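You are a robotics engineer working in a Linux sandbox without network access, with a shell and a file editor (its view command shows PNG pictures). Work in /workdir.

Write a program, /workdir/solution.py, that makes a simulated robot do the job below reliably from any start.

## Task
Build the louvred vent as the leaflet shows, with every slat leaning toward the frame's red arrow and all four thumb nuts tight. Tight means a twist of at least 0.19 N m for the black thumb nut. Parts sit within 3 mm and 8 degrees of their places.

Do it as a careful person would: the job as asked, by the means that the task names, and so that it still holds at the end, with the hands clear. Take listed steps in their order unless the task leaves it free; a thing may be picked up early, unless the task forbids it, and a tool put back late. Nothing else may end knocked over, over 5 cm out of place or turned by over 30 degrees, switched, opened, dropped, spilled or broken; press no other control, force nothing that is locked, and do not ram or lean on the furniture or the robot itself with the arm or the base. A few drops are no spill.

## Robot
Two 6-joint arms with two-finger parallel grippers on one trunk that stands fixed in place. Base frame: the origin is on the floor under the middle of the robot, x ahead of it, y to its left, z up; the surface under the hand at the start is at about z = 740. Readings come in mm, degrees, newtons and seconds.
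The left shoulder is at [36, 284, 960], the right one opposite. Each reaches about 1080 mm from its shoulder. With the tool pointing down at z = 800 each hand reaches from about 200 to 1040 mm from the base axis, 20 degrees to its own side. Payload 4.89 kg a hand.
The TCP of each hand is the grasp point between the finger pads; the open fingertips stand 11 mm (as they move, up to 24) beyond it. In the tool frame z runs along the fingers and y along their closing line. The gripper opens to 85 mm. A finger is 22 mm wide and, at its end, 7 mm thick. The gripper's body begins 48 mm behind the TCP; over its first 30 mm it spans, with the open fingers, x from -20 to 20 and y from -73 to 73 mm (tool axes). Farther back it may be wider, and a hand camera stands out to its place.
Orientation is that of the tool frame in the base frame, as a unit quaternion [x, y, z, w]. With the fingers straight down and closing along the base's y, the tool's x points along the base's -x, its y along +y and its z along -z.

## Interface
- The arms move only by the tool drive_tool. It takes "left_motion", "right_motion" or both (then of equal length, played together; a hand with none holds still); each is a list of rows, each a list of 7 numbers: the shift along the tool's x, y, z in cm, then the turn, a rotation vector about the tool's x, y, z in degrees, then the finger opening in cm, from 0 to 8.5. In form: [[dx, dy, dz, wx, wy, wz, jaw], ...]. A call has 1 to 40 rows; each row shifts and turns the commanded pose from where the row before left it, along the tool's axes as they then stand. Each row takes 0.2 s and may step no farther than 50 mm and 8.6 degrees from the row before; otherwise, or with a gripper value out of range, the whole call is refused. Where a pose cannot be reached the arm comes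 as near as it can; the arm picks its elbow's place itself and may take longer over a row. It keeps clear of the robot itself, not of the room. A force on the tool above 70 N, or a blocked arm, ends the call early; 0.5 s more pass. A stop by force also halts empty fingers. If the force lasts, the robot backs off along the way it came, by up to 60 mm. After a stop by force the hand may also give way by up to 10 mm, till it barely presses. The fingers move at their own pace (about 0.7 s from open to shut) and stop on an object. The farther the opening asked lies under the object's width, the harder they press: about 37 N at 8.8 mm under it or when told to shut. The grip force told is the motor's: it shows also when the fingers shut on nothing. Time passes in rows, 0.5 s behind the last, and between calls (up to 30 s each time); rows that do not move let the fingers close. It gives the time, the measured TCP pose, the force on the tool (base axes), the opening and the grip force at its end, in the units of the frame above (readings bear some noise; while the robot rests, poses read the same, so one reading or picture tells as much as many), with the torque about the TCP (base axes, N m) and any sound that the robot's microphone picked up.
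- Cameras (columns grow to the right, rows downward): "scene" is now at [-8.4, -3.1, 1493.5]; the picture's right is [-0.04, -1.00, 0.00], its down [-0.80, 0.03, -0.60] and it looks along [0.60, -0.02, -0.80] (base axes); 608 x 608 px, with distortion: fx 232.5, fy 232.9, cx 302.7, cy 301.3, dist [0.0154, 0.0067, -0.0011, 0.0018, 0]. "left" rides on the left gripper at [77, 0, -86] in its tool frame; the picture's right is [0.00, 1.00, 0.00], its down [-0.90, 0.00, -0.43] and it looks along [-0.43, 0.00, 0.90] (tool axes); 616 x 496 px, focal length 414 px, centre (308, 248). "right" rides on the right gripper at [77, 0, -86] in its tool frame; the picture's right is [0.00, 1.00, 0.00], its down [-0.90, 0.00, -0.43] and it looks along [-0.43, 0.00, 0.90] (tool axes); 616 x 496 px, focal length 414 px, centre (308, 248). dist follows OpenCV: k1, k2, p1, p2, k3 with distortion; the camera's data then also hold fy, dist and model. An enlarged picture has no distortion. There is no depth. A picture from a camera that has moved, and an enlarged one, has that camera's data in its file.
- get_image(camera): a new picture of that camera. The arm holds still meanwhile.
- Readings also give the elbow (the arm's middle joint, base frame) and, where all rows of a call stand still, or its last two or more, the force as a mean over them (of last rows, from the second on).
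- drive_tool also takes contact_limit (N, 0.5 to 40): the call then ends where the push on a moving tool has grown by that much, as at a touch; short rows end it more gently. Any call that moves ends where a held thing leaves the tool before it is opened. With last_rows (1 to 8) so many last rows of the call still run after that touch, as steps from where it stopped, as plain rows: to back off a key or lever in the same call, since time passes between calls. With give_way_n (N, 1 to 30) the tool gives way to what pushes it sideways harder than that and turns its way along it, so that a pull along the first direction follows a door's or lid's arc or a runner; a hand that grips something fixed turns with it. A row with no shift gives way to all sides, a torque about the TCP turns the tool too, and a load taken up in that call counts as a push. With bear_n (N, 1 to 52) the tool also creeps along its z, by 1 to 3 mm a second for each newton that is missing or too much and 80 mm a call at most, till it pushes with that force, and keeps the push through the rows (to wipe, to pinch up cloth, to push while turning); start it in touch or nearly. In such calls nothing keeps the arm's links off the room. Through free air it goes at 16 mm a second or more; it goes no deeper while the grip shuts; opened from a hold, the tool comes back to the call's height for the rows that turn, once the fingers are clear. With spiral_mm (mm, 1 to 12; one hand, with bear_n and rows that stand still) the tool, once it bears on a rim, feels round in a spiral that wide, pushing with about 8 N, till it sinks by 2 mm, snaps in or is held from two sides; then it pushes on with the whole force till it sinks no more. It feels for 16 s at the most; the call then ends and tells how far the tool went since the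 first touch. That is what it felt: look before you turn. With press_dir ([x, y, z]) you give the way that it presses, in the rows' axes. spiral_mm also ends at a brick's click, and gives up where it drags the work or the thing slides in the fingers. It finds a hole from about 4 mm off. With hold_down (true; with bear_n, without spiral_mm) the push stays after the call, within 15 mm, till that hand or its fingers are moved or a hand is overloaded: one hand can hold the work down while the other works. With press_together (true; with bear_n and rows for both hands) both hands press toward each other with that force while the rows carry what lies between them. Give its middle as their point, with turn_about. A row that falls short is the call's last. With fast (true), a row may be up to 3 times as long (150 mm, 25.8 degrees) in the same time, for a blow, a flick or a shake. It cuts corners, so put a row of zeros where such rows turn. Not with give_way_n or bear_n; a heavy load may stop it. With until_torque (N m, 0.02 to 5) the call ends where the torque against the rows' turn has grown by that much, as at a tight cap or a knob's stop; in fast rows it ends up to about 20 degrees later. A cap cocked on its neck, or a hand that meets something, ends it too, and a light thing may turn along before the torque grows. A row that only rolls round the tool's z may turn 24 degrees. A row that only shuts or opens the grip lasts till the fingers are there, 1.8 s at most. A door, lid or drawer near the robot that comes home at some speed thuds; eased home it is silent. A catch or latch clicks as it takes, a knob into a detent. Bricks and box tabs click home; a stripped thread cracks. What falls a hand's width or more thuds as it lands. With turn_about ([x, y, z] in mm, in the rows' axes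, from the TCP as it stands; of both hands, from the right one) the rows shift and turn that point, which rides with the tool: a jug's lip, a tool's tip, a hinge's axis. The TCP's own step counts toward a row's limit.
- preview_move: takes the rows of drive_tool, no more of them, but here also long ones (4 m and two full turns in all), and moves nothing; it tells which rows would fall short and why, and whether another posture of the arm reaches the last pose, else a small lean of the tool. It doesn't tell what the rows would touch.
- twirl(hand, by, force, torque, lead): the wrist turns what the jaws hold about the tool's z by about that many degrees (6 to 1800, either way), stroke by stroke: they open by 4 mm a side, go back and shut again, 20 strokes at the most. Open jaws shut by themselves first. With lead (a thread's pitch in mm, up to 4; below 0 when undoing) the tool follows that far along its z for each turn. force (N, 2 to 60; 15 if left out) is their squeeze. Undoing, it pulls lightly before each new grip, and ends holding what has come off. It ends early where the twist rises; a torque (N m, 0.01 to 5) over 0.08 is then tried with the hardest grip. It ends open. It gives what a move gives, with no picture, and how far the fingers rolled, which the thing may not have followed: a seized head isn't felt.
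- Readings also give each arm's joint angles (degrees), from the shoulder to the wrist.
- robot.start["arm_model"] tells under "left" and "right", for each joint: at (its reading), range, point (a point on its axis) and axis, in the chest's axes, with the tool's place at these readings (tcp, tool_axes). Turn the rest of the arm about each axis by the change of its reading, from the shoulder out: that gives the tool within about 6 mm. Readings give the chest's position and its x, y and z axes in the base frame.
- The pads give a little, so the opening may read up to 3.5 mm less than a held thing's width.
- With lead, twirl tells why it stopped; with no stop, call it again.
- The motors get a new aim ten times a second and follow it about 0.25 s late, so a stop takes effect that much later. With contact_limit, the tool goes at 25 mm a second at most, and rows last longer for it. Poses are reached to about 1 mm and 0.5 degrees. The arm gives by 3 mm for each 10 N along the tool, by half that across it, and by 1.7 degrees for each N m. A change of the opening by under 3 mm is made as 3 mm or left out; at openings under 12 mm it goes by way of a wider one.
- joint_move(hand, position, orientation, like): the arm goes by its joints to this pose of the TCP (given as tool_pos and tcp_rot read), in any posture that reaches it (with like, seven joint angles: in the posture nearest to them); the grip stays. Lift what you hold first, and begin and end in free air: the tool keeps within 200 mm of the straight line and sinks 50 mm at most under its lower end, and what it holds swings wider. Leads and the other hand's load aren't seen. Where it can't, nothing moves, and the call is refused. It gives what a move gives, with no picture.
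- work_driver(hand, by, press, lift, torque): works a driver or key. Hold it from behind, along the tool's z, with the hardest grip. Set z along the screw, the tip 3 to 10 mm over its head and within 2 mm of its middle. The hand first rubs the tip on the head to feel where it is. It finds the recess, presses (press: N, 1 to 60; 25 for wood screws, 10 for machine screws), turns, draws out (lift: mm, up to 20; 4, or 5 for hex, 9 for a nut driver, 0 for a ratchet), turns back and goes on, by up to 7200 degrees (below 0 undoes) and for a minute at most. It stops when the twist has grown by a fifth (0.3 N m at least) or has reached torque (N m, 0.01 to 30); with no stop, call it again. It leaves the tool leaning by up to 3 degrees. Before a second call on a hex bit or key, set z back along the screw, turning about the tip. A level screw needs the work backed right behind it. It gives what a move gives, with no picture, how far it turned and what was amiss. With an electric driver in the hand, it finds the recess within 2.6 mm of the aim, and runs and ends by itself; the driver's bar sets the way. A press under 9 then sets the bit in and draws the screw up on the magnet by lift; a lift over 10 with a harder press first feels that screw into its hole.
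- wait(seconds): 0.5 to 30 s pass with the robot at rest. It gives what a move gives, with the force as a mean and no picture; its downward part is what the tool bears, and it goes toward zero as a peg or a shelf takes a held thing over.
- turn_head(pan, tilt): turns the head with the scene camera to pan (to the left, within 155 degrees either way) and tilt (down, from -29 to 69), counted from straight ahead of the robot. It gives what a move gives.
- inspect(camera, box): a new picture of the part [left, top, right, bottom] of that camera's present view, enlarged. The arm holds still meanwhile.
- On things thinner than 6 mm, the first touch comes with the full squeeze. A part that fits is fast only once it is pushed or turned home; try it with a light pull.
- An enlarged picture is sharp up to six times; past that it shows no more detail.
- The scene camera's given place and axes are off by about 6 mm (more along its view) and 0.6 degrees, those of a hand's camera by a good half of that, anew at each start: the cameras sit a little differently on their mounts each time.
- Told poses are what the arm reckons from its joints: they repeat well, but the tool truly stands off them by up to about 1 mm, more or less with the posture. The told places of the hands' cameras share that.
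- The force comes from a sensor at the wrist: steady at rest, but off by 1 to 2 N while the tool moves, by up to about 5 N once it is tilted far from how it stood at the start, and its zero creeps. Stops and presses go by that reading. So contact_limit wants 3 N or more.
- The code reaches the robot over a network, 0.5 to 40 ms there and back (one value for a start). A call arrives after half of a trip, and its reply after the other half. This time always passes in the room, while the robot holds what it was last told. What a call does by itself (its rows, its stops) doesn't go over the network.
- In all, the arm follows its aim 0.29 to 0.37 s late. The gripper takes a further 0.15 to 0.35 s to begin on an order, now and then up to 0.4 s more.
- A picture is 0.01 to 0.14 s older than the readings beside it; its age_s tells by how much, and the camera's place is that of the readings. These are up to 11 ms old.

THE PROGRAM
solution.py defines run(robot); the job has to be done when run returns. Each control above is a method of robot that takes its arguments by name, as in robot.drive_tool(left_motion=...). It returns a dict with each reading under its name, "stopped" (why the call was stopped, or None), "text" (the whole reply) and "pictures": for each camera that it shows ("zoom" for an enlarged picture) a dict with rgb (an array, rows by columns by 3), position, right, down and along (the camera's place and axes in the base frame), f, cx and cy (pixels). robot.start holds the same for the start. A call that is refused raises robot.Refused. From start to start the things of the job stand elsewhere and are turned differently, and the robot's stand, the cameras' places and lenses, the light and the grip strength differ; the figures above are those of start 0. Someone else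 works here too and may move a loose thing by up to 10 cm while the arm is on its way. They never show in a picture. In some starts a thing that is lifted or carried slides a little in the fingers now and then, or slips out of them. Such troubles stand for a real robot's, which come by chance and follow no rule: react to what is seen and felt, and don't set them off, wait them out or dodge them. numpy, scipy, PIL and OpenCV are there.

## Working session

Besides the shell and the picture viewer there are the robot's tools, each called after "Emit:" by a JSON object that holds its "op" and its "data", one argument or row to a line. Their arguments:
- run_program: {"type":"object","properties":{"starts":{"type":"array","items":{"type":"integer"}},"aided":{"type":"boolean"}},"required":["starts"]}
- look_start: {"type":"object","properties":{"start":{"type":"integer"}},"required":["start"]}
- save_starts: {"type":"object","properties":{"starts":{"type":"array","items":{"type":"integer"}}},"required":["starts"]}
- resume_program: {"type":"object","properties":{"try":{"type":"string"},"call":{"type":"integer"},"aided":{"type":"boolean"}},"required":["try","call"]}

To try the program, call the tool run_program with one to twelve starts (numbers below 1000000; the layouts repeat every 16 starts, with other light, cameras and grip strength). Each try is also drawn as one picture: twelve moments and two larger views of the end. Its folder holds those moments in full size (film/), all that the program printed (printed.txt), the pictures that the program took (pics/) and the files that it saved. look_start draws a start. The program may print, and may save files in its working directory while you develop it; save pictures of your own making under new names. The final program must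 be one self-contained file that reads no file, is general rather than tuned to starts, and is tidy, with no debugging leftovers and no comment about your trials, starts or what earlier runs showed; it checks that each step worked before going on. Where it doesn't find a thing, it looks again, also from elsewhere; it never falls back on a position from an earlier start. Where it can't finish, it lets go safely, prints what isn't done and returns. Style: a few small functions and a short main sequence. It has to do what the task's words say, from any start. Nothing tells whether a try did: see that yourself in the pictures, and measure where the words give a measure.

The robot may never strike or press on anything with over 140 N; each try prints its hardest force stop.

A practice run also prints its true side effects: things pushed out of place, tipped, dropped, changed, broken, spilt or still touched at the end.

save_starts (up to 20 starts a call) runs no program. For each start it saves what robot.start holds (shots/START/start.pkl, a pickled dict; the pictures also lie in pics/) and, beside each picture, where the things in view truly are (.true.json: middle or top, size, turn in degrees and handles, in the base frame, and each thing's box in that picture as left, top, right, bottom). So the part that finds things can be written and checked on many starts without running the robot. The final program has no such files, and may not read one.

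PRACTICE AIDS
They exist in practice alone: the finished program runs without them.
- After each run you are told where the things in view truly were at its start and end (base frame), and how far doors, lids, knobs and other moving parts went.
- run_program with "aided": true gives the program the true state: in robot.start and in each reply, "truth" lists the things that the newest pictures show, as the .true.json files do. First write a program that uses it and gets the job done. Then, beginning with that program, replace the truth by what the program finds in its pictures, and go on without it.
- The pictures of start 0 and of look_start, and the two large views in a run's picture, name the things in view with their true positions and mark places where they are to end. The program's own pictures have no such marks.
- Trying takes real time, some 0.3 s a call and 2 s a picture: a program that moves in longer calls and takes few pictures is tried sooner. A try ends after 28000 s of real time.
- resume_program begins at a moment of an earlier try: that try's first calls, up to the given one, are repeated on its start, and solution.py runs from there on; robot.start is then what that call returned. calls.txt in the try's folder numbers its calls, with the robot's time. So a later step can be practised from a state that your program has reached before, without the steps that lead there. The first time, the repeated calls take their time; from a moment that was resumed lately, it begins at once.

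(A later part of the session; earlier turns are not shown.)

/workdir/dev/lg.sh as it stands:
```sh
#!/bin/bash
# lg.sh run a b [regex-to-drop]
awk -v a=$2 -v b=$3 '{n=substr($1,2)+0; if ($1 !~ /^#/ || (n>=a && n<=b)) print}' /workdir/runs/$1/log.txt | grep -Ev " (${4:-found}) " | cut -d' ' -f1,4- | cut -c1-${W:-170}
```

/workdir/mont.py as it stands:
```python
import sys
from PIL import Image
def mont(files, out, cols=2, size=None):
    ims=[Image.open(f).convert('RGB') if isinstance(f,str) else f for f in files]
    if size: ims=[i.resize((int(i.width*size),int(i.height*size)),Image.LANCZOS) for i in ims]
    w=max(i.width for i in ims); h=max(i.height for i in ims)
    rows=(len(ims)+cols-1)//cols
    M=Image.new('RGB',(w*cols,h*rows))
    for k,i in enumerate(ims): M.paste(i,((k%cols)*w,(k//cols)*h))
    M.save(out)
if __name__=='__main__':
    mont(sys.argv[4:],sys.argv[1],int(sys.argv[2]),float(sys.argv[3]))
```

Emit:
{"op": "run_program", "data": {
  "starts": [48,50,51,54,55,56,57,58,60,61,62,63],
  "aided": true
}}

```text
start 48: the program ran to its end; ended at 1792 s after 608 calls; force stops 0; side effects: none; picture: runs/021_start48/film.png
truly, at the start (base frame, mm): vent frame middle [744.0, -106.0, 771.0], turned -93.0 degrees; slotted comb middle [536.0, 230.0, 750.0], turned -95.0 degrees; slotted comb middle [601.0, 220.0, 750.0], turned -92.0 degrees; louvre slat middle [621.0, 430.0, 744.0], turned 157.0 degrees; louvre slat middle [913.0, 299.0, 744.0], turned 3.0 degrees; louvre slat middle [775.0, 267.0, 769.0], turned 90.0 degrees; louvre slat middle [775.0, 223.0, 769.0], turned -90.0 degrees; louvre slat middle [775.0, 193.0, 769.0], turned -90.0 degrees; louvre slat middle [887.0, 60.0, 744.0], turned -12.0 degrees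; louvre slat middle [542.0, -24.0, 744.0], turned -157.0 degrees; louvre slat middle [732.0, 73.0, 752.0], turned 102.0 degrees; spacer sleeve middle [555.0, -148.0, 763.0], turned -162.0 degrees; spacer sleeve middle [600.0, -148.0, 763.0], turned 129.0 degrees; spacer sleeve middle [521.0, -174.0, 763.0], turned 72.0 degrees; spacer sleeve middle [802.0, -346.0, 763.0], turned 9.0 degrees; finger guard middle [799.0, -493.0, 751.0], turned -26.0 degrees
truly, at the end (base frame, mm): vent frame middle [743.0, -106.0, 771.0], turned -93.0 degrees; slotted comb middle [801.0, -108.0, 752.0], turned 87.0 degrees; slotted comb middle [685.0, -103.0, 752.0], turned 87.0 degrees; louvre slat middle [743.0, -123.0, 768.0], turned -93.0 degrees; louvre slat middle [741.0, -144.0, 768.0], turned -93.0 degrees; louvre slat middle [745.0, -39.0, 768.0], turned -93.0 degrees; louvre slat middle [745.0, -60.0, 768.0], turned -93.0 degrees; louvre slat middle [744.0, -81.0, 768.0], turned -93.0 degrees; louvre slat middle [741.0, -165.0, 768.0], turned -93.0 degrees; louvre slat middle [743.0, -102.0, 768.0], turned -93.0 degrees; louvre slat middle [739.0, -186.0, 768.0], turned -93.0 degrees; spacer sleeve middle [796.0, -212.0, 767.0], turned 174.0 degrees; spacer sleeve middle [805.0, -4.0, 767.0], turned -127.0 degrees; finger guard middle [742.0, -106.0, 801.0], turned -93.0 degrees; black thumb nut middle [805.0, -5.0, 800.0], turned -64.0 degrees; black thumb nut middle [689.0, 1.0, 800.0], turned 15.0 degrees
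#608 The vent is built and its nuts are tight.

start 50: the program ran to its end; ended at 1790 s after 632 calls; force stops 0; side effects: none; picture: runs/021_start50/film.png
truly, at the start (base frame, mm): vent frame middle [675.0, -76.0, 771.0], turned -102.0 degrees; slotted comb middle [513.0, 237.0, 750.0], turned -84.0 degrees; slotted comb middle [594.0, 213.0, 750.0], turned -94.0 degrees; louvre slat middle [725.0, 327.0, 769.0], turned 90.0 degrees; louvre slat middle [707.0, 297.0, 769.0], turned 90.0 degrees; louvre slat middle [725.0, 410.0, 744.0], turned -89.0 degrees; louvre slat middle [725.0, 223.0, 769.0], turned -90.0 degrees; louvre slat middle [725.0, 193.0, 769.0], turned -90.0 degrees; louvre slat middle [447.0, 146.0, 744.0], turned -176.0 degrees; louvre slat middle [725.0, 133.0, 769.0], turned -90.0 degrees; louvre slat middle [725.0, 103.0, 769.0], turned -90.0 degrees; spacer sleeve middle [458.0, -333.0, 763.0], turned -98.0 degrees; spacer sleeve middle [572.0, -505.0, 763.0], turned -179.0 degrees; spacer sleeve middle [468.0, -165.0, 763.0], turned -66.0 degrees; spacer sleeve middle [664.0, -245.0, 763.0], turned 166.0 degrees; finger guard middle [801.0, -421.0, 751.0], turned -167.0 degrees
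truly, at the end (base frame, mm): vent frame middle [675.0, -76.0, 771.0], turned -102.0 degrees; slotted comb middle [731.0, -88.0, 752.0], turned -102.0 degrees; slotted comb middle [618.0, -63.0, 752.0], turned 78.0 degrees; louvre slat middle [666.0, -113.0, 768.0], turned -102.0 degrees; louvre slat middle [671.0, -93.0, 768.0], turned -102.0 degrees; louvre slat middle [658.0, -154.0, 768.0], turned -102.0 degrees; louvre slat middle [690.0, -11.0, 768.0], turned -102.0 degrees; louvre slat middle [685.0, -31.0, 768.0], turned -102.0 degrees; louvre slat middle [662.0, -134.0, 768.0], turned -102.0 degrees; louvre slat middle [680.0, -52.0, 768.0], turned -102.0 degrees; louvre slat middle [676.0, -72.0, 768.0], turned -102.0 degrees; spacer sleeve middle [754.0, 13.0, 767.0], turned 115.0 degrees; spacer sleeve middle [640.0, 39.0, 767.0], turned 9.0 degrees; spacer sleeve middle [595.0, -165.0, 767.0], turned 56.0 degrees; spacer sleeve middle [709.0, -190.0, 767.0], turned -85.0 degrees; finger guard middle [675.0, -75.0, 801.0], turned 78.0 degrees
#527 Looking again: the fingers have no hold of the nut
#632 The vent is built and its nuts are tight.

start 51: the program ran to its end; ended at 669 s after 404 calls; force stops 0; side effects: vent blade on the floor; picture: runs/021_start51/film.png
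truly, at the start (base frame, mm): vent frame middle [631.0, -165.0, 771.0], turned 12.0 degrees; slotted comb middle [449.0, 202.0, 750.0], turned 83.0 degrees; slotted comb middle [520.0, 121.0, 750.0], turned -87.0 degrees; louvre slat middle [812.0, 315.0, 744.0], turned 54.0 degrees; louvre slat middle [628.0, 365.0, 744.0], turned -85.0 degrees; louvre slat middle [675.0, 217.0, 769.0], turned 90.0 degrees; louvre slat middle [675.0, 173.0, 769.0], turned -90.0 degrees; louvre slat middle [675.0, 143.0, 769.0], turned -90.0 degrees; louvre slat middle [675.0, 113.0, 769.0], turned -90.0 degrees; louvre slat middle [555.0, 163.0, 744.0], turned -179.0 degrees; louvre slat middle [675.0, 53.0, 769.0], turned -90.0 degrees; spacer sleeve middle [610.0, -568.0, 763.0], turned 17.0 degrees; spacer sleeve middle [414.0, -438.0, 763.0], turned 163.0 degrees; spacer sleeve middle [733.0, -330.0, 763.0], turned 49.0 degrees; spacer sleeve middle [693.0, -349.0, 763.0], turned -112.0 degrees; finger guard middle [754.0, -504.0, 751.0], turned -94.0 degrees
truly, at the end (base frame, mm): vent frame middle [632.0, -165.0, 771.0], turned 13.0 degrees; slotted comb middle [620.0, -108.0, 752.0], turned 12.0 degrees; slotted comb middle [646.0, -221.0, 752.0], turned -168.0 degrees; louvre slat middle [670.0, -156.0, 768.0], turned 13.0 degrees; louvre slat middle [650.0, -160.0, 768.0], turned 13.0 degrees; louvre slat middle [691.0, -152.0, 768.0], turned 13.0 degrees; louvre slat middle [588.0, -174.0, 768.0], turned 13.0 degrees; louvre slat middle [609.0, -170.0, 768.0], turned 13.0 degrees; louvre slat middle [568.0, -180.0, 768.0], turned 13.0 degrees; louvre slat middle [422.0, 794.0, 4.0], turned 104.0 degrees; louvre slat middle [629.0, -166.0, 768.0], turned 13.0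 degrees; spacer sleeve middle [610.0, -568.0, 763.0], turned 17.0 degrees; spacer sleeve middle [414.0, -438.0, 763.0], turned 163.0 degrees; spacer sleeve middle [733.0, -330.0, 763.0], turned 49.0 degrees; spacer sleeve middle [693.0, -349.0, 763.0], turned -112.0 degrees; finger guard middle [754.0, -504.0, 751.0], turned -94.0 degrees
#269 Looking again: the slat sits awry in the fingers
#332 Looking again: there is no room to set the slat down
#342 Looking again: there is no room to set the slat down
#351 Looking again: there is no room to set the slat down
#360 Looking again: there is no room to set the slat down
#369 Looking again: there is no room to set the slat down
#378 Looking again: there is no room to set the slat down
#387 Looking again: there is no room to set the slat down
#396 Looking again: there is no room to set the slat down
#404 Not done: 1 x slat to put in place.
#404 Not done: 4 x sleeve to put in place.
#404 Not done: 1 x guard to put in place.
#404 Not done: 4 x nut to put in place.
#404 Not done: 4 x nut to tighten.

start 54: the program ran to its end; ended at 1915 s after 697 calls; force stops 0; side effects: none; picture: runs/021_start54/film.png
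truly, at the start (base frame, mm): vent frame middle [768.0, -87.0, 771.0], turned 176.0 degrees; slotted comb middle [629.0, 156.0, 750.0], turned -92.0 degrees; slotted comb middle [674.0, 142.0, 750.0], turned -92.0 degrees; louvre slat middle [591.0, 101.0, 744.0], turned -4.0 degrees; louvre slat middle [978.0, 238.0, 744.0], turned -103.0 degrees; louvre slat middle [711.0, 282.0, 744.0], turned -178.0 degrees; louvre slat middle [825.0, 173.0, 769.0], turned -90.0 degrees; louvre slat middle [825.0, 143.0, 769.0], turned -90.0 degrees; louvre slat middle [825.0, 113.0, 769.0], turned -90.0 degrees; louvre slat middle [825.0, 83.0, 769.0], turned -90.0 degrees; louvre slat middle [825.0, 53.0, 769.0], turned -90.0 degrees; spacer sleeve middle [619.0, -240.0, 763.0], turned -177.0 degrees; spacer sleeve middle [577.0, -94.0, 763.0], turned 58.0 degrees; spacer sleeve middle [657.0, -584.0, 763.0], turned -54.0 degrees; spacer sleeve middle [726.0, -304.0, 763.0], turned -68.0 degrees; finger guard middle [868.0, -438.0, 751.0], turned -98.0 degrees
truly, at the end (base frame, mm): vent frame middle [753.0, -88.0, 771.0], turned 176.0 degrees; slotted comb middle [749.0, -146.0, 752.0], turned -4.0 degrees; slotted comb middle [758.0, -30.0, 752.0], turned 176.0 degrees; louvre slat middle [820.0, -92.0, 768.0], turned 176.0 degrees; louvre slat middle [673.0, -83.0, 768.0], turned 176.0 degrees; louvre slat middle [799.0, -92.0, 768.0], turned 176.0 degrees; louvre slat middle [778.0, -90.0, 768.0], turned 176.0 degrees; louvre slat middle [736.0, -87.0, 768.0], turned 176.0 degrees; louvre slat middle [757.0, -88.0, 768.0], turned 176.0 degrees; louvre slat middle [715.0, -86.0, 768.0], turned 176.0 degrees; louvre slat middle [694.0, -84.0, 768.0], turned 176.0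 degrees; spacer sleeve middle [853.0, -154.0, 767.0], turned 17.0 degrees; spacer sleeve middle [645.0, -139.0, 767.0], turned 108.0 degrees; spacer sleeve middle [654.0, -23.0, 767.0], turned -29.0 degrees; finger guard middle [754.0, -88.0, 801.0], turned -4.0 degrees; black thumb nut middle [645.0, -139.0, 800.0], turned 99.0 degrees
#110 Looking again: the right hand was stopped on its way: stopped in row 4 (right hand): the held thing left the tool; the commanded pose is now the measured one
#493 Looking again: the right hand was stopped on its way: stopped in row 11 (right hand): the held thing left the tool; the commanded pose is now the measured one
#697 The vent is built and its nuts are tight.

start 55: the program ran to its end; ended at 1831 s after 633 calls; force stops 0; side effects: none; picture: runs/021_start55/film.png
truly, at the start (base frame, mm): vent frame middle [637.0, -129.0, 771.0], turned -88.0 degrees; slotted comb middle [485.0, 153.0, 750.0], turned -108.0 degrees; slotted comb middle [561.0, 195.0, 750.0], turned -92.0 degrees; louvre slat middle [659.0, 383.0, 744.0], turned 70.0 degrees; louvre slat middle [733.0, 83.0, 769.0], turned -90.0 degrees; louvre slat middle [675.0, 217.0, 769.0], turned 90.0 degrees; louvre slat middle [675.0, 173.0, 769.0], turned -90.0 degrees; louvre slat middle [675.0, 143.0, 769.0], turned -90.0 degrees; louvre slat middle [747.0, -140.0, 744.0], turned -175.0 degrees; louvre slat middle [455.0, -84.0, 744.0], turned -14.0 degrees; louvre slat middle [675.0, 53.0, 769.0], turned -90.0 degrees; spacer sleeve middle [487.0, -219.0, 763.0], turned 66.0 degrees; spacer sleeve middle [521.0, -115.0, 763.0], turned 63.0 degrees; spacer sleeve middle [424.0, -325.0, 763.0], turned 86.0 degrees; spacer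 sleeve middle [510.0, -76.0, 763.0], turned -137.0 degrees; finger guard middle [747.0, -534.0, 751.0], turned -14.0 degrees
truly, at the end (base frame, mm): vent frame middle [636.0, -129.0, 771.0], turned -89.0 degrees; slotted comb middle [694.0, -128.0, 752.0], turned 91.0 degrees; slotted comb middle [578.0, -130.0, 752.0], turned 91.0 degrees; louvre slat middle [637.0, -188.0, 768.0], turned -89.0 degrees; louvre slat middle [637.0, -146.0, 768.0], turned -89.0 degrees; louvre slat middle [636.0, -125.0, 768.0], turned -89.0 degrees; louvre slat middle [635.0, -62.0, 768.0], turned -89.0 degrees; louvre slat middle [636.0, -83.0, 768.0], turned -89.0 degrees; louvre slat middle [636.0, -104.0, 768.0], turned -89.0 degrees; louvre slat middle [638.0, -209.0, 768.0], turned -89.0 degrees; louvre slat middle [637.0, -167.0, 768.0], turned -89.0 degrees; spacer sleeve middle [697.0, -231.0, 767.0], turned -112.0 degrees; spacer sleeve middle [692.0, -23.0, 767.0], turned -40.0 degrees; spacer sleeve middle [575.0, -26.0, 767.0], turned -65.0 degrees; spacer sleeve middle [581.0, -234.0, 767.0], turned 15.0 degrees; finger guard middle [637.0, -129.0, 801.0], turned -89.0 degrees
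#425 Looking again: the fingers have no hold of the guard
#633 The vent is built and its nuts are tight.

start 56: the program ran to its end; ended at 1893 s after 677 calls; force stops 0; side effects: none; picture: runs/021_start56/film.png
truly, at the start (base frame, mm): vent frame middle [793.0, -199.0, 771.0], turned -89.0 degrees; slotted comb middle [612.0, 231.0, 750.0], turned -81.0 degrees; slotted comb middle [678.0, 124.0, 750.0], turned -93.0 degrees; louvre slat middle [825.0, 227.0, 769.0], turned 90.0 degrees; louvre slat middle [713.0, 87.0, 744.0], turned 175.0 degrees; louvre slat middle [825.0, 167.0, 769.0], turned 90.0 degrees; louvre slat middle [825.0, 123.0, 769.0], turned -90.0 degrees; louvre slat middle [825.0, 93.0, 769.0], turned -90.0 degrees; louvre slat middle [825.0, 63.0, 769.0], turned -90.0 degrees; louvre slat middle [802.0, 297.0, 744.0], turned 107.0 degrees; louvre slat middle [825.0, 3.0, 769.0], turned -90.0 degrees; spacer sleeve middle [593.0, -200.0, 763.0], turned -146.0 degrees; spacer sleeve middle [660.0, -659.0, 763.0], turned 34.0 degrees; spacer sleeve middle [616.0, -241.0, 763.0], turned 127.0 degrees; spacer sleeve middle [630.0, -155.0, 763.0], turned -28.0 degrees; finger guard middle [836.0, -501.0, 751.0], turned -74.0 degrees
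truly, at the end (base frame, mm): vent frame middle [793.0, -199.0, 771.0], turned -90.0 degrees; slotted comb middle [735.0, -199.0, 752.0], turned -90.0 degrees; slotted comb middle [850.0, -198.0, 752.0], turned 90.0 degrees; louvre slat middle [795.0, -279.0, 768.0], turned -90.0 degrees; louvre slat middle [794.0, -153.0, 768.0], turned -90.0 degrees; louvre slat middle [794.0, -258.0, 768.0], turned -90.0 degrees; louvre slat middle [792.0, -237.0, 768.0], turned -90.0 degrees; louvre slat middle [793.0, -216.0, 768.0], turned -90.0 degrees; louvre slat middle [794.0, -195.0, 768.0], turned -90.0 degrees; louvre slat middle [793.0, -174.0, 768.0], turned -90.0 degrees; louvre slat middle [793.0, -132.0, 768.0], turned -90.0 degrees; spacer sleeve middle [736.0, -303.0, 767.0], turned 7.0 degrees; finger guard middle [793.0, -198.0, 801.0], turned -90.0 degrees; black thumb nut middle [850.0, -94.0, 800.0], turned -58.0 degrees; black thumb nut middle [736.0, -303.0, 800.0], turned -130.0 degrees; black thumb nut middle [734.0, -95.0, 800.0], turned -143.0 degrees
#290 Looking again: a slat had to be set down on its way
#322 Looking again: the slat does not sit in its place
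#677 The vent is built and its nuts are tight.

start 57: the program ran to its end; ended at 1760 s after 606 calls; force stops 0; side effects: none; picture: runs/021_start57/film.png
truly, at the start (base frame, mm): vent frame middle [665.0, -132.0, 771.0], turned -91.0 degrees; slotted comb middle [503.0, 102.0, 750.0], turned -85.0 degrees; slotted comb middle [569.0, 173.0, 750.0], turned -87.0 degrees; louvre slat middle [725.0, 277.0, 769.0], turned 90.0 degrees; louvre slat middle [725.0, 247.0, 769.0], turned 90.0 degrees; louvre slat middle [833.0, -182.0, 744.0], turned -5.0 degrees; louvre slat middle [725.0, 173.0, 769.0], turned -90.0 degrees; louvre slat middle [689.0, 349.0, 744.0], turned 77.0 degrees; louvre slat middle [725.0, 113.0, 769.0], turned -90.0 degrees; louvre slat middle [725.0, 83.0, 769.0], turned -90.0 degrees; louvre slat middle [725.0, 53.0, 769.0], turned -90.0 degrees; spacer sleeve middle [547.0, -379.0, 769.0], turned 57.0 degrees; spacer sleeve middle [540.0, -270.0, 763.0], turned 4.0 degrees; spacer sleeve middle [525.0, -106.0, 763.0], turned -149.0 degrees; spacer sleeve middle [646.0, -301.0, 763.0], turned -76.0 degrees; finger guard middle [824.0, -464.0, 751.0], turned -180.0 degrees
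truly, at the end (base frame, mm): vent frame middle [665.0, -132.0, 771.0], turned -92.0 degrees; slotted comb middle [723.0, -133.0, 752.0], turned -92.0 degrees; slotted comb middle [606.0, -130.0, 752.0], turned -92.0 degrees; louvre slat middle [666.0, -107.0, 768.0], turned -92.0 degrees; louvre slat middle [666.0, -86.0, 768.0], turned -92.0 degrees; louvre slat middle [664.0, -212.0, 768.0], turned -92.0 degrees; louvre slat middle [667.0, -65.0, 768.0], turned -92.0 degrees; louvre slat middle [664.0, -191.0, 768.0], turned -92.0 degrees; louvre slat middle [665.0, -128.0, 768.0], turned -92.0 degrees; louvre slat middle [665.0, -149.0, 768.0], turned -92.0 degrees; louvre slat middle [664.0, -170.0, 768.0], turned -92.0 degrees; spacer sleeve middle [720.0, -237.0, 767.0], turned -177.0 degrees; spacer sleeve middle [604.0, -234.0, 767.0], turned 29.0 degrees; spacer sleeve middle [609.0, -26.0, 767.0], turned 109.0 degrees; finger guard middle [664.0, -131.0, 801.0], turned 88.0 degrees; black thumb nut middle [726.0, -29.0, 800.0], turned -178.0 degrees
#606 The vent is built and its nuts are tight.

start 58: the program ran to its end; ended at 1832 s after 634 calls; force stops 0; side effects: none; picture: runs/021_start58/film.png
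truly, at the start (base frame, mm): vent frame middle [754.0, -92.0, 771.0], turned 25.0 degrees; slotted comb middle [553.0, 181.0, 750.0], turned -80.0 degrees; slotted comb middle [636.0, 275.0, 750.0], turned -92.0 degrees; louvre slat middle [743.0, 416.0, 744.0], turned -178.0 degrees; louvre slat middle [775.0, 297.0, 769.0], turned 90.0 degrees; louvre slat middle [775.0, 267.0, 769.0], turned 90.0 degrees; louvre slat middle [797.0, 391.0, 745.0], turned 168.0 degrees; louvre slat middle [775.0, 193.0, 769.0], turned -90.0 degrees; louvre slat middle [775.0, 163.0, 769.0], turned -90.0 degrees; louvre slat middle [775.0, 133.0, 769.0], turned -90.0 degrees; louvre slat middle [775.0, 103.0, 769.0], turned -90.0 degrees; spacer sleeve middle [520.0, -386.0, 763.0], turned -20.0 degrees; spacer sleeve middle [611.0, -518.0, 763.0], turned 156.0 degrees; spacer sleeve middle [589.0, -275.0, 769.0], turned -46.0 degrees; spacer sleeve middle [558.0, -176.0, 763.0], turned 178.0 degrees; finger guard middle [841.0, -451.0, 751.0], turned 109.0 degrees
truly, at the end (base frame, mm): vent frame middle [753.0, -91.0, 771.0], turned 25.0 degrees; slotted comb middle [728.0, -38.0, 752.0], turned 26.0 degrees; slotted comb middle [778.0, -143.0, 752.0], turned 25.0 degrees; louvre slat middle [825.0, -56.0, 768.0], turned 25.0 degrees; louvre slat middle [693.0, -120.0, 768.0], turned 25.0 degrees; louvre slat middle [712.0, -111.0, 768.0], turned 25.0 degrees; louvre slat middle [807.0, -65.0, 768.0], turned 25.0 degrees; louvre slat middle [731.0, -102.0, 768.0], turned 25.0 degrees; louvre slat middle [750.0, -92.0, 768.0], turned 25.0 degrees; louvre slat middle [769.0, -83.0, 768.0], turned 25.0 degrees; louvre slat middle [788.0, -74.0, 768.0], turned 25.0 degrees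; spacer sleeve middle [822.0, 6.0, 767.0], turned -129.0 degrees; spacer sleeve middle [684.0, -188.0, 767.0], turned 137.0 degrees; spacer sleeve middle [872.0, -99.0, 767.0], turned -157.0 degrees; finger guard middle [754.0, -90.0, 801.0], turned 25.0 degrees; black thumb nut middle [684.0, -188.0, 800.0], turned -128.0 degrees
#422 Looking again: the fingers have no hold of the guard
#634 The vent is built and its nuts are tight.

start 60: the program ran to its end; ended at 1906 s after 686 calls; force stops 0; side effects: none; picture: runs/021_start60/film.png
truly, at the start (base frame, mm): vent frame middle [672.0, -35.0, 771.0], turned -174.0 degrees; slotted comb middle [611.0, 348.0, 750.0], turned 80.0 degrees; slotted comb middle [674.0, 255.0, 750.0], turned -88.0 degrees; louvre slat middle [935.0, 447.0, 744.0], turned -10.0 degrees; louvre slat middle [825.0, 347.0, 769.0], turned 90.0 degrees; louvre slat middle [740.0, 463.0, 744.0], turned 124.0 degrees; louvre slat middle [825.0, 273.0, 769.0], turned -90.0 degrees; louvre slat middle [825.0, 243.0, 769.0], turned -90.0 degrees; louvre slat middle [710.0, 288.0, 744.0], turned -178.0 degrees; louvre slat middle [825.0, 183.0, 769.0], turned -90.0 degrees; louvre slat middle [801.0, 122.0, 747.0], turned 119.0 degrees; spacer sleeve middle [637.0, -316.0, 769.0], turned -42.0 degrees; spacer sleeve middle [843.0, -31.0, 763.0], turned 161.0 degrees; spacer sleeve middle [577.0, -363.0, 763.0], turned -48.0 degrees; spacer sleeve middle [677.0, -259.0, 769.0], turned 64.0 degrees; finger guard middle [899.0, -384.0, 751.0], turned -164.0 degrees
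truly, at the end (base frame, mm): vent frame middle [671.0, -35.0, 771.0], turned -174.0 degrees; slotted comb middle [677.0, -93.0, 752.0], turned -174.0 degrees; slotted comb middle [664.0, 22.0, 752.0], turned 6.0 degrees; louvre slat middle [612.0, -41.0, 768.0], turned -174.0 degrees; louvre slat middle [737.0, -27.0, 768.0], turned -174.0 degrees; louvre slat middle [654.0, -37.0, 768.0], turned -174.0 degrees; louvre slat middle [716.0, -31.0, 768.0], turned -174.0 degrees; louvre slat middle [695.0, -33.0, 768.0], turned -174.0 degrees; louvre slat middle [633.0, -41.0, 768.0], turned -174.0 degrees; louvre slat middle [675.0, -36.0, 768.0], turned -174.0 degrees; louvre slat middle [591.0, -45.0, 768.0], turned -174.0 degrees; spacer sleeve middle [574.0, -104.0, 767.0], turned 10.0 degrees; spacer sleeve middle [781.0, -82.0, 767.0], turned -117.0 degrees; spacer sleeve middle [768.0, 34.0, 767.0], turned 25.0 degrees; spacer sleeve middle [562.0, 11.0, 767.0], turned -152.0 degrees; finger guard middle [672.0, -35.0, 801.0], turned 7.0 degrees
#53 Looking again: the left hand was stopped on its way: stopped in row 10 (left hand): the held thing left the tool; the commanded pose is now the measured one
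#212 Looking again: the slat has slipped out
#419 Looking again: the right hand was stopped on its way: stopped in row 5 (right hand): the held thing left the tool; the commanded pose is now the measured one
#686 The vent is built and its nuts are tight.

start 61: the program ran to its end; ended at 1869 s after 678 calls; force stops 0; side effects: none; picture: runs/021_start61/film.png
truly, at the start (base frame, mm): vent frame middle [712.0, 15.0, 771.0], turned -95.0 degrees; slotted comb middle [505.0, 316.0, 750.0], turned -77.0 degrees; slotted comb middle [575.0, 305.0, 750.0], turned -89.0 degrees; louvre slat middle [710.0, 545.0, 744.0], turned 53.0 degrees; louvre slat middle [725.0, 397.0, 769.0], turned 90.0 degrees; louvre slat middle [654.0, 462.0, 744.0], turned -83.0 degrees; louvre slat middle [725.0, 323.0, 769.0], turned -90.0 degrees; louvre slat middle [613.0, 312.0, 744.0], turned -178.0 degrees; louvre slat middle [479.0, 52.0, 744.0], turned -167.0 degrees; louvre slat middle [725.0, 233.0, 769.0], turned -90.0 degrees; louvre slat middle [725.0, 203.0, 769.0], turned -90.0 degrees; spacer sleeve middle [546.0, -97.0, 763.0], turned 56.0 degrees; spacer sleeve middle [502.0, -139.0, 763.0], turned 140.0 degrees; spacer sleeve middle [461.0, -138.0, 763.0], turned 56.0 degrees; spacer sleeve middle [488.0, -79.0, 763.0], turned 23.0 degrees; finger guard middle [721.0, -261.0, 751.0], turned -91.0 degrees
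truly, at the end (base frame, mm): vent frame middle [712.0, 16.0, 771.0], turned -95.0 degrees; slotted comb middle [655.0, 21.0, 752.0], turned -95.0 degrees; slotted comb middle [770.0, 11.0, 752.0], turned -95.0 degrees; louvre slat middle [711.0, -2.0, 768.0], turned -95.0 degrees; louvre slat middle [712.0, 19.0, 768.0], turned -95.0 degrees; louvre slat middle [706.0, -43.0, 768.0], turned -95.0 degrees; louvre slat middle [719.0, 82.0, 768.0], turned -95.0 degrees; louvre slat middle [706.0, -64.0, 768.0], turned -95.0 degrees; louvre slat middle [709.0, -23.0, 768.0], turned -95.0 degrees; louvre slat middle [715.0, 40.0, 768.0], turned -95.0 degrees; louvre slat middle [716.0, 61.0, 768.0], turned -95.0 degrees; spacer sleeve middle [663.0, 124.0, 767.0], turned -43.0 degrees; finger guard middle [713.0, 15.0, 801.0], turned 85.0 degrees; black thumb nut middle [761.0, -93.0, 800.0], turned -158.0 degrees; black thumb nut middle [663.0, 124.0, 800.0], turned -160.0 degrees; black thumb nut middle [645.0, -83.0, 800.0], turned -16.0 degrees
#415 Looking again: the fingers have no hold of the guard
#559 Looking again: the right hand was stopped on its way: stopped in row 12 (right hand): the held thing left the tool; the commanded pose is now the measured one
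#678 The vent is built and its nuts are tight.

start 62: the program ran to its end; ended at 1792 s after 608 calls; force stops 0; side effects: none; picture: runs/021_start62/film.png
truly, at the start (base frame, mm): vent frame middle [704.0, -81.0, 771.0], turned -121.0 degrees; slotted comb middle [517.0, 71.0, 750.0], turned -83.0 degrees; slotted comb middle [608.0, 236.0, 750.0], turned -90.0 degrees; louvre slat middle [780.0, 393.0, 744.0], turned 70.0 degrees; louvre slat middle [725.0, 297.0, 769.0], turned 90.0 degrees; louvre slat middle [833.0, 158.0, 744.0], turned -173.0 degrees; louvre slat middle [725.0, 223.0, 769.0], turned -90.0 degrees; louvre slat middle [725.0, 193.0, 769.0], turned -90.0 degrees; louvre slat middle [725.0, 163.0, 769.0], turned -90.0 degrees; louvre slat middle [725.0, 133.0, 769.0], turned -90.0 degrees; louvre slat middle [725.0, 103.0, 769.0], turned -90.0 degrees; spacer sleeve middle [514.0, -192.0, 763.0], turned 100.0 degrees; spacer sleeve middle [468.0, -206.0, 763.0], turned 83.0 degrees; spacer sleeve middle [519.0, -143.0, 763.0], turned 76.0 degrees; spacer sleeve middle [517.0, -518.0, 763.0], turned 103.0 degrees; finger guard middle [755.0, -471.0, 751.0], turned 153.0 degrees
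truly, at the end (base frame, mm): vent frame middle [703.0, -81.0, 771.0], turned -121.0 degrees; slotted comb middle [754.0, -111.0, 752.0], turned -121.0 degrees; slotted comb middle [654.0, -50.0, 752.0], turned -121.0 degrees; louvre slat middle [685.0, -114.0, 768.0], turned -121.0 degrees; louvre slat middle [673.0, -131.0, 768.0], turned -121.0 degrees; louvre slat middle [738.0, -24.0, 768.0], turned -121.0 degrees; louvre slat middle [727.0, -41.0, 768.0], turned -121.0 degrees; louvre slat middle [717.0, -60.0, 768.0], turned -121.0 degrees; louvre slat middle [706.0, -78.0, 768.0], turned -121.0 degrees; louvre slat middle [695.0, -96.0, 768.0], turned -121.0 degrees; spacer sleeve middle [807.0, -22.0, 767.0], turned 172.0 degrees; spacer sleeve middle [600.0, -139.0, 767.0], turned 171.0 degrees; spacer sleeve middle [707.0, 39.0, 767.0], turned -101.0 degrees; spacer sleeve middle [699.0, -200.0, 767.0], turned -98.0 degrees; finger guard middle [704.0, -80.0, 801.0], turned 58.0 degrees; black thumb nut middle [699.0, -200.0, 800.0], turned 31.0 degrees
#608 The vent is built and its nuts are tight.

start 63: the program ran to its end; ended at 1824 s after 631 calls; force stops 0; side effects: none; picture: runs/021_start63/film.png
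truly, at the start (base frame, mm): vent frame middle [636.0, -65.0, 771.0], turned -88.0 degrees; slotted comb middle [453.0, 279.0, 750.0], turned -100.0 degrees; slotted comb middle [521.0, 204.0, 750.0], turned -85.0 degrees; louvre slat middle [675.0, 327.0, 769.0], turned 90.0 degrees; louvre slat middle [675.0, 297.0, 769.0], turned 90.0 degrees; louvre slat middle [573.0, 453.0, 744.0], turned 133.0 degrees; louvre slat middle [786.0, 64.0, 744.0], turned 0.0 degrees; louvre slat middle [636.0, 223.0, 768.0], turned -90.0 degrees; louvre slat middle [675.0, 163.0, 769.0], turned -90.0 degrees; louvre slat middle [675.0, 133.0, 769.0], turned -90.0 degrees; louvre slat middle [794.0, -108.0, 744.0], turned -8.0 degrees; spacer sleeve middle [541.0, -575.0, 763.0], turned 24.0 degrees; spacer sleeve middle [421.0, -354.0, 763.0], turned 95.0 degrees; spacer sleeve middle [707.0, -234.0, 763.0], turned -80.0 degrees; spacer sleeve middle [522.0, -334.0, 769.0], turned -102.0 degrees; finger guard middle [718.0, -466.0, 751.0], turned -78.0 degrees
truly, at the end (base frame, mm): vent frame middle [635.0, -65.0, 771.0], turned -88.0 degrees; slotted comb middle [692.0, -63.0, 752.0], turned 92.0 degrees; slotted comb middle [577.0, -67.0, 752.0], turned -88.0 degrees; louvre slat middle [635.0, -82.0, 768.0], turned -88.0 degrees; louvre slat middle [634.0, -61.0, 768.0], turned -88.0 degrees; louvre slat middle [636.0, -103.0, 768.0], turned -88.0 degrees; louvre slat middle [637.0, -145.0, 768.0], turned -88.0 degrees; louvre slat middle [633.0, -40.0, 768.0], turned -88.0 degrees; louvre slat middle [634.0, -19.0, 768.0], turned -88.0 degrees; louvre slat middle [633.0, 2.0, 768.0], turned -88.0 degrees; louvre slat middle [637.0, -124.0, 768.0], turned -88.0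 degrees; spacer sleeve middle [580.0, -171.0, 767.0], turned 148.0 degrees; spacer sleeve middle [573.0, 37.0, 767.0], turned 158.0 degrees; spacer sleeve middle [689.0, 41.0, 767.0], turned 79.0 degrees; finger guard middle [635.0, -65.0, 801.0], turned -88.0 degrees; black thumb nut middle [574.0, 37.0, 800.0], turned 21.0 degrees
#254 Looking again: the slat has slipped out
#631 The vent is built and its nuts are tight.
```

```bash
cd /workdir; dev/lg.sh 021_start51 250 345; ls runs/021_start51/v02[5-9]* runs/021_start51/v03[0-3]*; for s in 55 58 61; do echo; grep -B4 -A4 "no hold" runs/021_start$s/log.txt | grep -v found | cut -d' ' -f1,4- | cut -c1-150; grep -A30 "no hold" runs/021_start$s/log.txt | grep "found guard" | head -1 | cut -c1-150; done
```

```text
#250 lowered, short by -0.73 [-2.   1.2  7.9] [0.15 0.05 0.05]
#256 frame 0.1 -0.0 -0.0 -0.0 -0.0 -0.0 0.61 frame [ 632.6 -165.1  740. ] yaw 12.4 tilt -0.0 pitch -0.0 (true [-0.6  0.1 -0. ] y13 t0)
#256 seat [1.03 0.62 0.95] [0.13 2.1  0.23] 0.77 slat [ 670.2 -156.1  769. ] yaw 12.7 tilt 2.1 pitch 0.1 (true [-0.2  0.1 -1. ] y13 t3)
#256 ===== slat [58.65  0.   28.  ]
#256 plan 3.78 [slat [551.7 161.9 769. ] yaw -179.4 tilt 12.6 pitch -0.1 m0.79 (true [  3.3   1.1 -25. ] y-179 t66) left [ 0.04  6.15 33.11] [ 0.22  0.   -0.98] [2 13 2.1
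#260 inspect slat [563.4 163.1 756.2] yaw 0.5 tilt -55.7 pitch -0.1 (true [ -8.4  -0.1 -12.2] y-179 t66) 0.47
#260 plan 4.22 [slat [563.4 163.1 756.2] yaw 0.5 tilt -55.7 pitch -0.1 m0.79 (true [ -8.4  -0.1 -12.2] y-179 t66) left [60.    6.15 10.11] [ 0.  0. -1.] [2 20 2.00 True]]
#262 last look slat [563.5 163.1 756.1] yaw 0.5 tilt -55.7 pitch -0.1 (true [ -8.5  -0.1 -12.1] y-179 t66) 0.36
#265 at grip [-0.23  0.15  0.64] [-0.2  0.1  0.1]
#266 gripped 2.2 [-0.4  0.5  2.4]
#267 lifted 2.2 [-0.1  0.  -1.3] [-0.03  0.   -0.03]
#269 hold 0.0 -0.0 0.0 0.0 -0.0 -0.0 0.02 0.02 TRUE [  1.2 -11.8  -2.2] tilt 0 height 41
#269 PRINT Looking again: the slat sits awry in the fingers
#279 overview frame 0.66
#279 survey leaflet:1 frame:1 guard:1 pin plate:1 rack:1 comb:0 slat:2 nut:3 sleeve:4
#279 set down slat [490.    0.  756.8] yaw -45.0 tilt 20.0 pitch 0.0 [-0.24  0.24 -0.94]
#283 stopped [446.3 -40.6 782.6] [-1.1 -2.1 -0.8] 2.2 the force on the tool changed 
#284 lowered, short by 13.95 [-1.2 -1.8  1.7] [ 0.36  0.05 -0.11]
#296 overview frame 0.65
#296 survey leaflet:1 frame:1 guard:1 pin plate:1 rack:1 comb:0 slat:2 nut:3 sleeve:4
#296 ===== slat [58.65  0.   28.  ]
#296 plan 0.48 [slat [676.3 217.3 769. ] yaw 90.1 tilt 3.0 pitch 0.2 m0.79 (true [-1.3 -0.3  0. ] y90 t3) left [ 0.04 -6.15 33.11] [ 0. -0. -1.] [2 13 0.00 False]]
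#300 inspect slat [675.3 216.3 769.1] yaw 90.0 tilt 2.6 pitch -0.1 (true [-0.3  0.7 -0.1] y90 t3) 0.77
#300 plan 0.48 [slat [675.3 216.3 769.1] yaw 90.0 tilt 2.6 pitch -0.1 m0.79 (true [-0.3  0.7 -0.1] y90 t3) left [-0.03 -6.15 33.11] [ 0. -0. -1.] [2 13 0.00 False]]
#302 last look slat [675.2 216.6 769.4] yaw 90.0 tilt 2.8 pitch 0.0 (true [-0.2  0.4 -0.4] y90 t3) 0.80
#305 at grip [0.24 0.19 0.04] [-0.3  0.3 -0.2]
#306 gripped 2.2 [-0.3 -0.3 -0.2]
#307 lifted 2.2 [-0.3  0.  -1.1] [-0.01 -0.04 -0.01]
#309 hold -0.0 0.1 -0.0 0.4 -0.0 0.1 0.67 0.67 TRUE [0.2 0.8 0.7] tilt 0 height 40
#309 frame -0.1 0.1 -0.0 -0.0 -0.0 -0.0 0.49 frame [ 632.4 -165.   740. ] yaw 12.4 tilt -0.0 pitch -0.0 (true [-0.4 -0.  -0. ] y13 t0)
#313 stopped [ 695.9 -151.   802. ] [-0.1  0.1 -0.1] 2.2 the force on the tool changed 
#314 lowered, short by 0.70 [-0.6  0.   8. ] [-0.17  0.06  0.02]
#320 frame 0.3 0.0 -0.0 0.0 0.0 0.1 0.59 frame [ 632.7 -164.9  740. ] yaw 12.5 tilt -0.0 pitch -0.0 (true [-0.7 -0.1 -0. ] y13 t0)
#320 seat [1.09 0.13 1.59] [-0.09  2.91  0.06] 0.65 slat [ 691.  -151.8  769.6] yaw 12.5 tilt 2.9 pitch -0.1 (true [ 0.  -0.2 -1.6] y13 t3)
#320 ===== slat [79.65  0.   28.  ]
#320 plan 62.24 [slat [500.8  -2.2 743.4] yaw 137.2 tilt -119.7 pitch 0.0 m0.68 (true [-3.8  2.2  7.6] y-35 t120) left [60.   -6.15 38.11] [ 0.  0. -1.] [2 20 2.00 True]]
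#324 inspect slat [497.4  -1.  750.6] yaw 134.4 tilt -120.1 pitch 5.6 (true [-0.4  1.   0.4] y-35 t120) 0.85
#324 plan 62.24 [slat [497.4  -1.  750.6] yaw 134.4 tilt -120.1 pitch 5.6 m0.68 (true [-0.4  1.   0.4] y-35 t120) left [60.   -6.15 38.11] [ 0.  0. -1.] [2 20 2.00 True]]
#326 last look slat [497.5  -0.7 751. ] yaw 134.0 tilt -120.1 pitch 6.4 (true [-0.5  0.7 -0. ] y-35 t120) 0.91
#330 at grip [-0.56  0.14  0.11] [-0.2  0.1 -0.2]
#331 gripped 11.9 [-0.1  0.8  3.2]
#332 lifted 2.2 [1.1 0.  8.5] [-0.27 -0.09  0.03]
#332 PRINT Looking again: there is no room to set the slat down
#342 overview frame 0.64
#342 survey leaflet:1 frame:1 guard:1 pin plate:1 rack:1 comb:0 slat:1 nut:3 sleeve:4
#342 PRINT Looking again: there is no room to set the slat down
runs/021_start51/v0256_seat.jpg
runs/021_start51/v0260_inspect.jpg
runs/021_start51/v0262_last.jpg
runs/021_start51/v0269_hold.jpg
runs/021_start51/v0279_survey.jpg
runs/021_start51/v0296_survey.jpg
runs/021_start51/v0300_inspect.jpg
runs/021_start51/v0302_last.jpg
runs/021_start51/v0309_hold.jpg
runs/021_start51/v0320_seat.jpg
runs/021_start51/v0324_inspect.jpg
runs/021_start51/v0326_last.jpg

#416 plan 0.06 [guard [ 747.5 -532.9  740.3] yaw 75.8 tilt -0.2 pitch 0.1 m0.93 (true [-0.5 -1.1 -0.3] y-14 t0) right [ 0.02  0.   30.21] [ 0.  0. -1.
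#418 last look guard [ 747.4 -533.2  740. ] yaw 75.9 tilt -0.1 pitch 0.0 (true [-0.4 -0.8 -0. ] y-14 t0) 0.90
#422 at grip [0.27 1.13 0.06] [ 0.3  0.1 -0.5]
#423 gripped 0.0 [ 0.2 -0.1 -0.7]
#425 PRINT Looking again: the fingers have no hold of the guard
#434 overview frame 0.62
#434 survey leaflet:1 frame:1 guard:1 pin plate:1 rack:1 comb:0 slat:0 nut:4 sleeve:0
#434 794s c99 found guard [ 767.  -587.2  740. ] yaw 76.1 tilt -0.0 pitch 0.0 m0.92 (true [ 1.  -1.8  0. ] y-14 t0)

#413 plan 0.72 [guard [ 841.  -449.7  739.8] yaw 19.2 tilt 0.0 pitch 0.1 m0.90 (true [ 0.  -1.3  0.2] y109 t0) right [-0.02  0.   30.21] [-0. -0. -1.]
#415 last look guard [ 841.2 -449.8  739.6] yaw 19.2 tilt -0.0 pitch 0.0 (true [-0.2 -1.2  0.4] y109 t0) 0.90
#419 at grip [ 0.34  0.29 -0.31] [0.2 0.2 0.3]
#420 gripped 0.0 [-0.1  0.1  0.6]
#422 PRINT Looking again: the fingers have no hold of the guard
#431 overview frame 0.55
#431 survey leaflet:1 frame:1 guard:1 pin plate:1 rack:1 comb:0 slat:0 nut:4 sleeve:0
#431 789s c90 found guard [ 906.5 -461.5  740. ] yaw 18.3 tilt 0.0 pitch 0.0 m0.89 (true [ 1.5 -2.5  0. ] y108 t0)

#407 plan 0.03 [guard [ 720.4 -260.   740.5] yaw -0.7 tilt -0.0 pitch 0.0 m0.94 (true [ 0.6 -1.  -0.5] y-91 t0) right [-0.    0.   30.21] [ 0. -0. -1.
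#409 last look guard [ 720.4 -260.1  740.4] yaw -0.7 tilt -0.0 pitch -0.1 (true [ 0.6 -0.9 -0.4] y-91 t0) 0.85
#412 at grip [-0.1   0.28 -0.27] [-0.6  0.3  0.5]
#413 gripped 0.0 [-0.8  0.5  0.5]
#415 PRINT Looking again: the fingers have no hold of the guard
#424 overview frame 0.71
#424 survey leaflet:1 frame:1 guard:1 pin plate:1 rack:1 comb:0 slat:0 nut:4 sleeve:0
#424 762s c91 found guard [ 709.8 -317.6  740. ] yaw 177.8 tilt -0.0 pitch -0.0 m0.94 (true [-0.8 -0.4  0. ] y-92 t0)
```

```bash
cd /workdir && R=runs/021_start51; python mont.py tmp/a.png 1 1 $R/v0260_inspect.jpg $R/v0324_inspect.jpg; grep -n "found slat" $R/log.txt | grep -E "55[0-9]\.|56[0-9]\." | cut -c1-170 | head; grep -n -E "inspect slat|gripped|lifted" $R/log.txt | cut -c1-160 | head -30
```

```text
13:#41 43s c24 found slat [556.3 163.9 743.4] yaw -179.4 tilt 64.7 pitch -0.1 m0.92 (true [-1.3 -0.9  0.6] y-179 t66)
19:#41 43s c24 found slat [551.8 161.9 769. ] yaw -179.4 tilt 12.6 pitch -0.1 m0.79 (true [  3.2   1.1 -25. ] y-179 t66)
72:#108 194s c46 found slat [556.1 163.8 743.2] yaw -179.4 tilt 65.2 pitch -0.1 m0.92 (true [-1.1 -0.8  0.8] y-179 t66)
78:#108 194s c46 found slat [551.7 161.9 769. ] yaw -179.4 tilt 12.6 pitch -0.1 m0.79 (true [  3.3   1.1 -25. ] y-179 t66)
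251:#342 622s c98 found slat [ 421.7  562.4 1045.1] yaw 89.8 tilt -120.9 pitch 6.2 m0.68 (true [-0.7  9.6 -2.1] y-91 t172)
267:#351 625s c99 found slat [ 421.8  562.2 1045.1] yaw 89.8 tilt -120.9 pitch 6.2 m0.68 (true [-0.8  9.8 -2.1] y-90 t172)
283:#360 628s c101 found slat [ 421.8  562.2 1045.1] yaw 89.8 tilt -120.9 pitch 6.2 m0.68 (true [-0.8  9.8 -2.1] y-90 t172)
299:#369 630s c103 found slat [ 421.8  562.3 1045.1] yaw 89.8 tilt -120.9 pitch 6.2 m0.68 (true [-0.8  9.7 -2.1] y-90 t172)
315:#378 633s c105 found slat [ 421.8  562.3 1045.1] yaw 89.8 tilt -120.9 pitch 6.2 m0.68 (true [-0.8  9.7 -2.1] y-90 t172)
331:#387 636s c107 found slat [ 421.8  562.2 1045.1] yaw 89.8 tilt -120.9 pitch 6.2 m0.68 (true [-0.8  9.8 -2.1] y-90 t172)
33:#52 93s c35 gripped 22.0 [0.  0.4 0.1]
34:#53 94s c35 lifted 22.0 [ 0.3 -0.1 -2.6] [-0.08  0.03  0.  ]
49:#78 145s c40 gripped 22.0 [ 0.4 -0.3  0.6]
50:#79 147s c40 lifted 22.0 [-0.1  0.2 -2.4] [-0.1   0.01 -0.02]
87:#112 203s c48 inspect slat [675.2 112.6 768.9] yaw -90.0 tilt 2.0 pitch 0.1 (true [-0.2  0.4  0.1] y-90 t3) 0.73
91:#118 217s c49 gripped 2.2 [ 0.   0.1 -0.1]
92:#119 219s c49 lifted 2.2 [ 0.3  0.2 -0.8] [-0.02  0.07  0.  ]
101:#137 250s c60 inspect slat [675.1 172.7 769.4] yaw -89.9 tilt 2.2 pitch 0.1 (true [-0.1  0.3 -0.4] y-90 t3) 0.60
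105:#145 272s c61 gripped 2.2 [0.  0.5 0. ]
106:#146 274s c61 lifted 2.2 [ 0.1  0.  -1.1] [ 0.    0.02 -0.04]
115:#163 304s c65 inspect slat [675.1 142.7 768.5] yaw -90.0 tilt 2.2 pitch 0.1 (true [-0.1  0.3  0.5] y-90 t3) 0.70
119:#169 319s c65 gripped 2.2 [-0.1  0.5  0.3]
120:#170 320s c65 lifted 2.2 [-0.3 -0.2 -1. ] [ 0.03 -0.01 -0.01]
129:#188 351s c69 inspect slat [675.4  52.6 768.6] yaw -90.0 tilt 2.5 pitch -0.1 (true [-0.4  0.4  0.4] y-90 t3) 0.72
133:#194 365s c70 gripped 2.2 [0.  1.2 0.1]
134:#195 366s c70 lifted 2.2 [ 0.3 -0.1 -1.4] [ 0.04  0.05 -0.02]
143:#212 394s c72 inspect slat [628.8 364.9 743.9] yaw -85.3 tilt 65.4 pitch 0.1 (true [-0.8  0.1  0.1] y-85 t66) 0.93
147:#218 408s c73 gripped 2.2 [-0.8 -0.1  2.3]
148:#219 410s c73 lifted 2.2 [-0.3  0.  -1.4] [ 0.02 -0.07 -0.03]
157:#236 438s c76 inspect slat [811.6 314.8 744.3] yaw 54.2 tilt 65.1 pitch -0.1 (true [ 0.4  0.2 -0.3] y54 t66) 0.91
161:#243 454s c76 gripped 2.2 [ 0.8 -0.3  3.1]
162:#244 456s c76 lifted 2.2 [ 0.   0.2 -1. ] [-0.02  0.05 -0.02]
171:#260 483s c83 inspect slat [563.4 163.1 756.2] yaw 0.5 tilt -55.7 pitch -0.1 (true [ -8.4  -0.1 -12.2] y-179 t66) 0.47
175:#266 503s c84 gripped 2.2 [-0.4  0.5  2.4]
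176:#267 504s c84 lifted 2.2 [-0.1  0.  -1.3] [-0.03  0.   -0.03]
216:#300 553s c90 inspect slat [675.3 216.3 769.1] yaw 90.0 tilt 2.6 pitch -0.1 (true [-0.3  0.7 -0.1] y90 t3) 0.77
220:#306 566s c91 gripped 2.2 [-0.3 -0.3 -0.2]
221:#307 567s c91 lifted 2.2 [-0.3  0.  -1.1] [-0.01 -0.04 -0.01]
230:#324 596s c95 inspect slat [497.4  -1.  750.6] yaw 134.4 tilt -120.1 pitch 5.6 (true [-0.4  1.   0.4] y-35 t120) 0.85
234:#331 613s c96 gripped 11.9 [-0.1  0.8  3.2]
```

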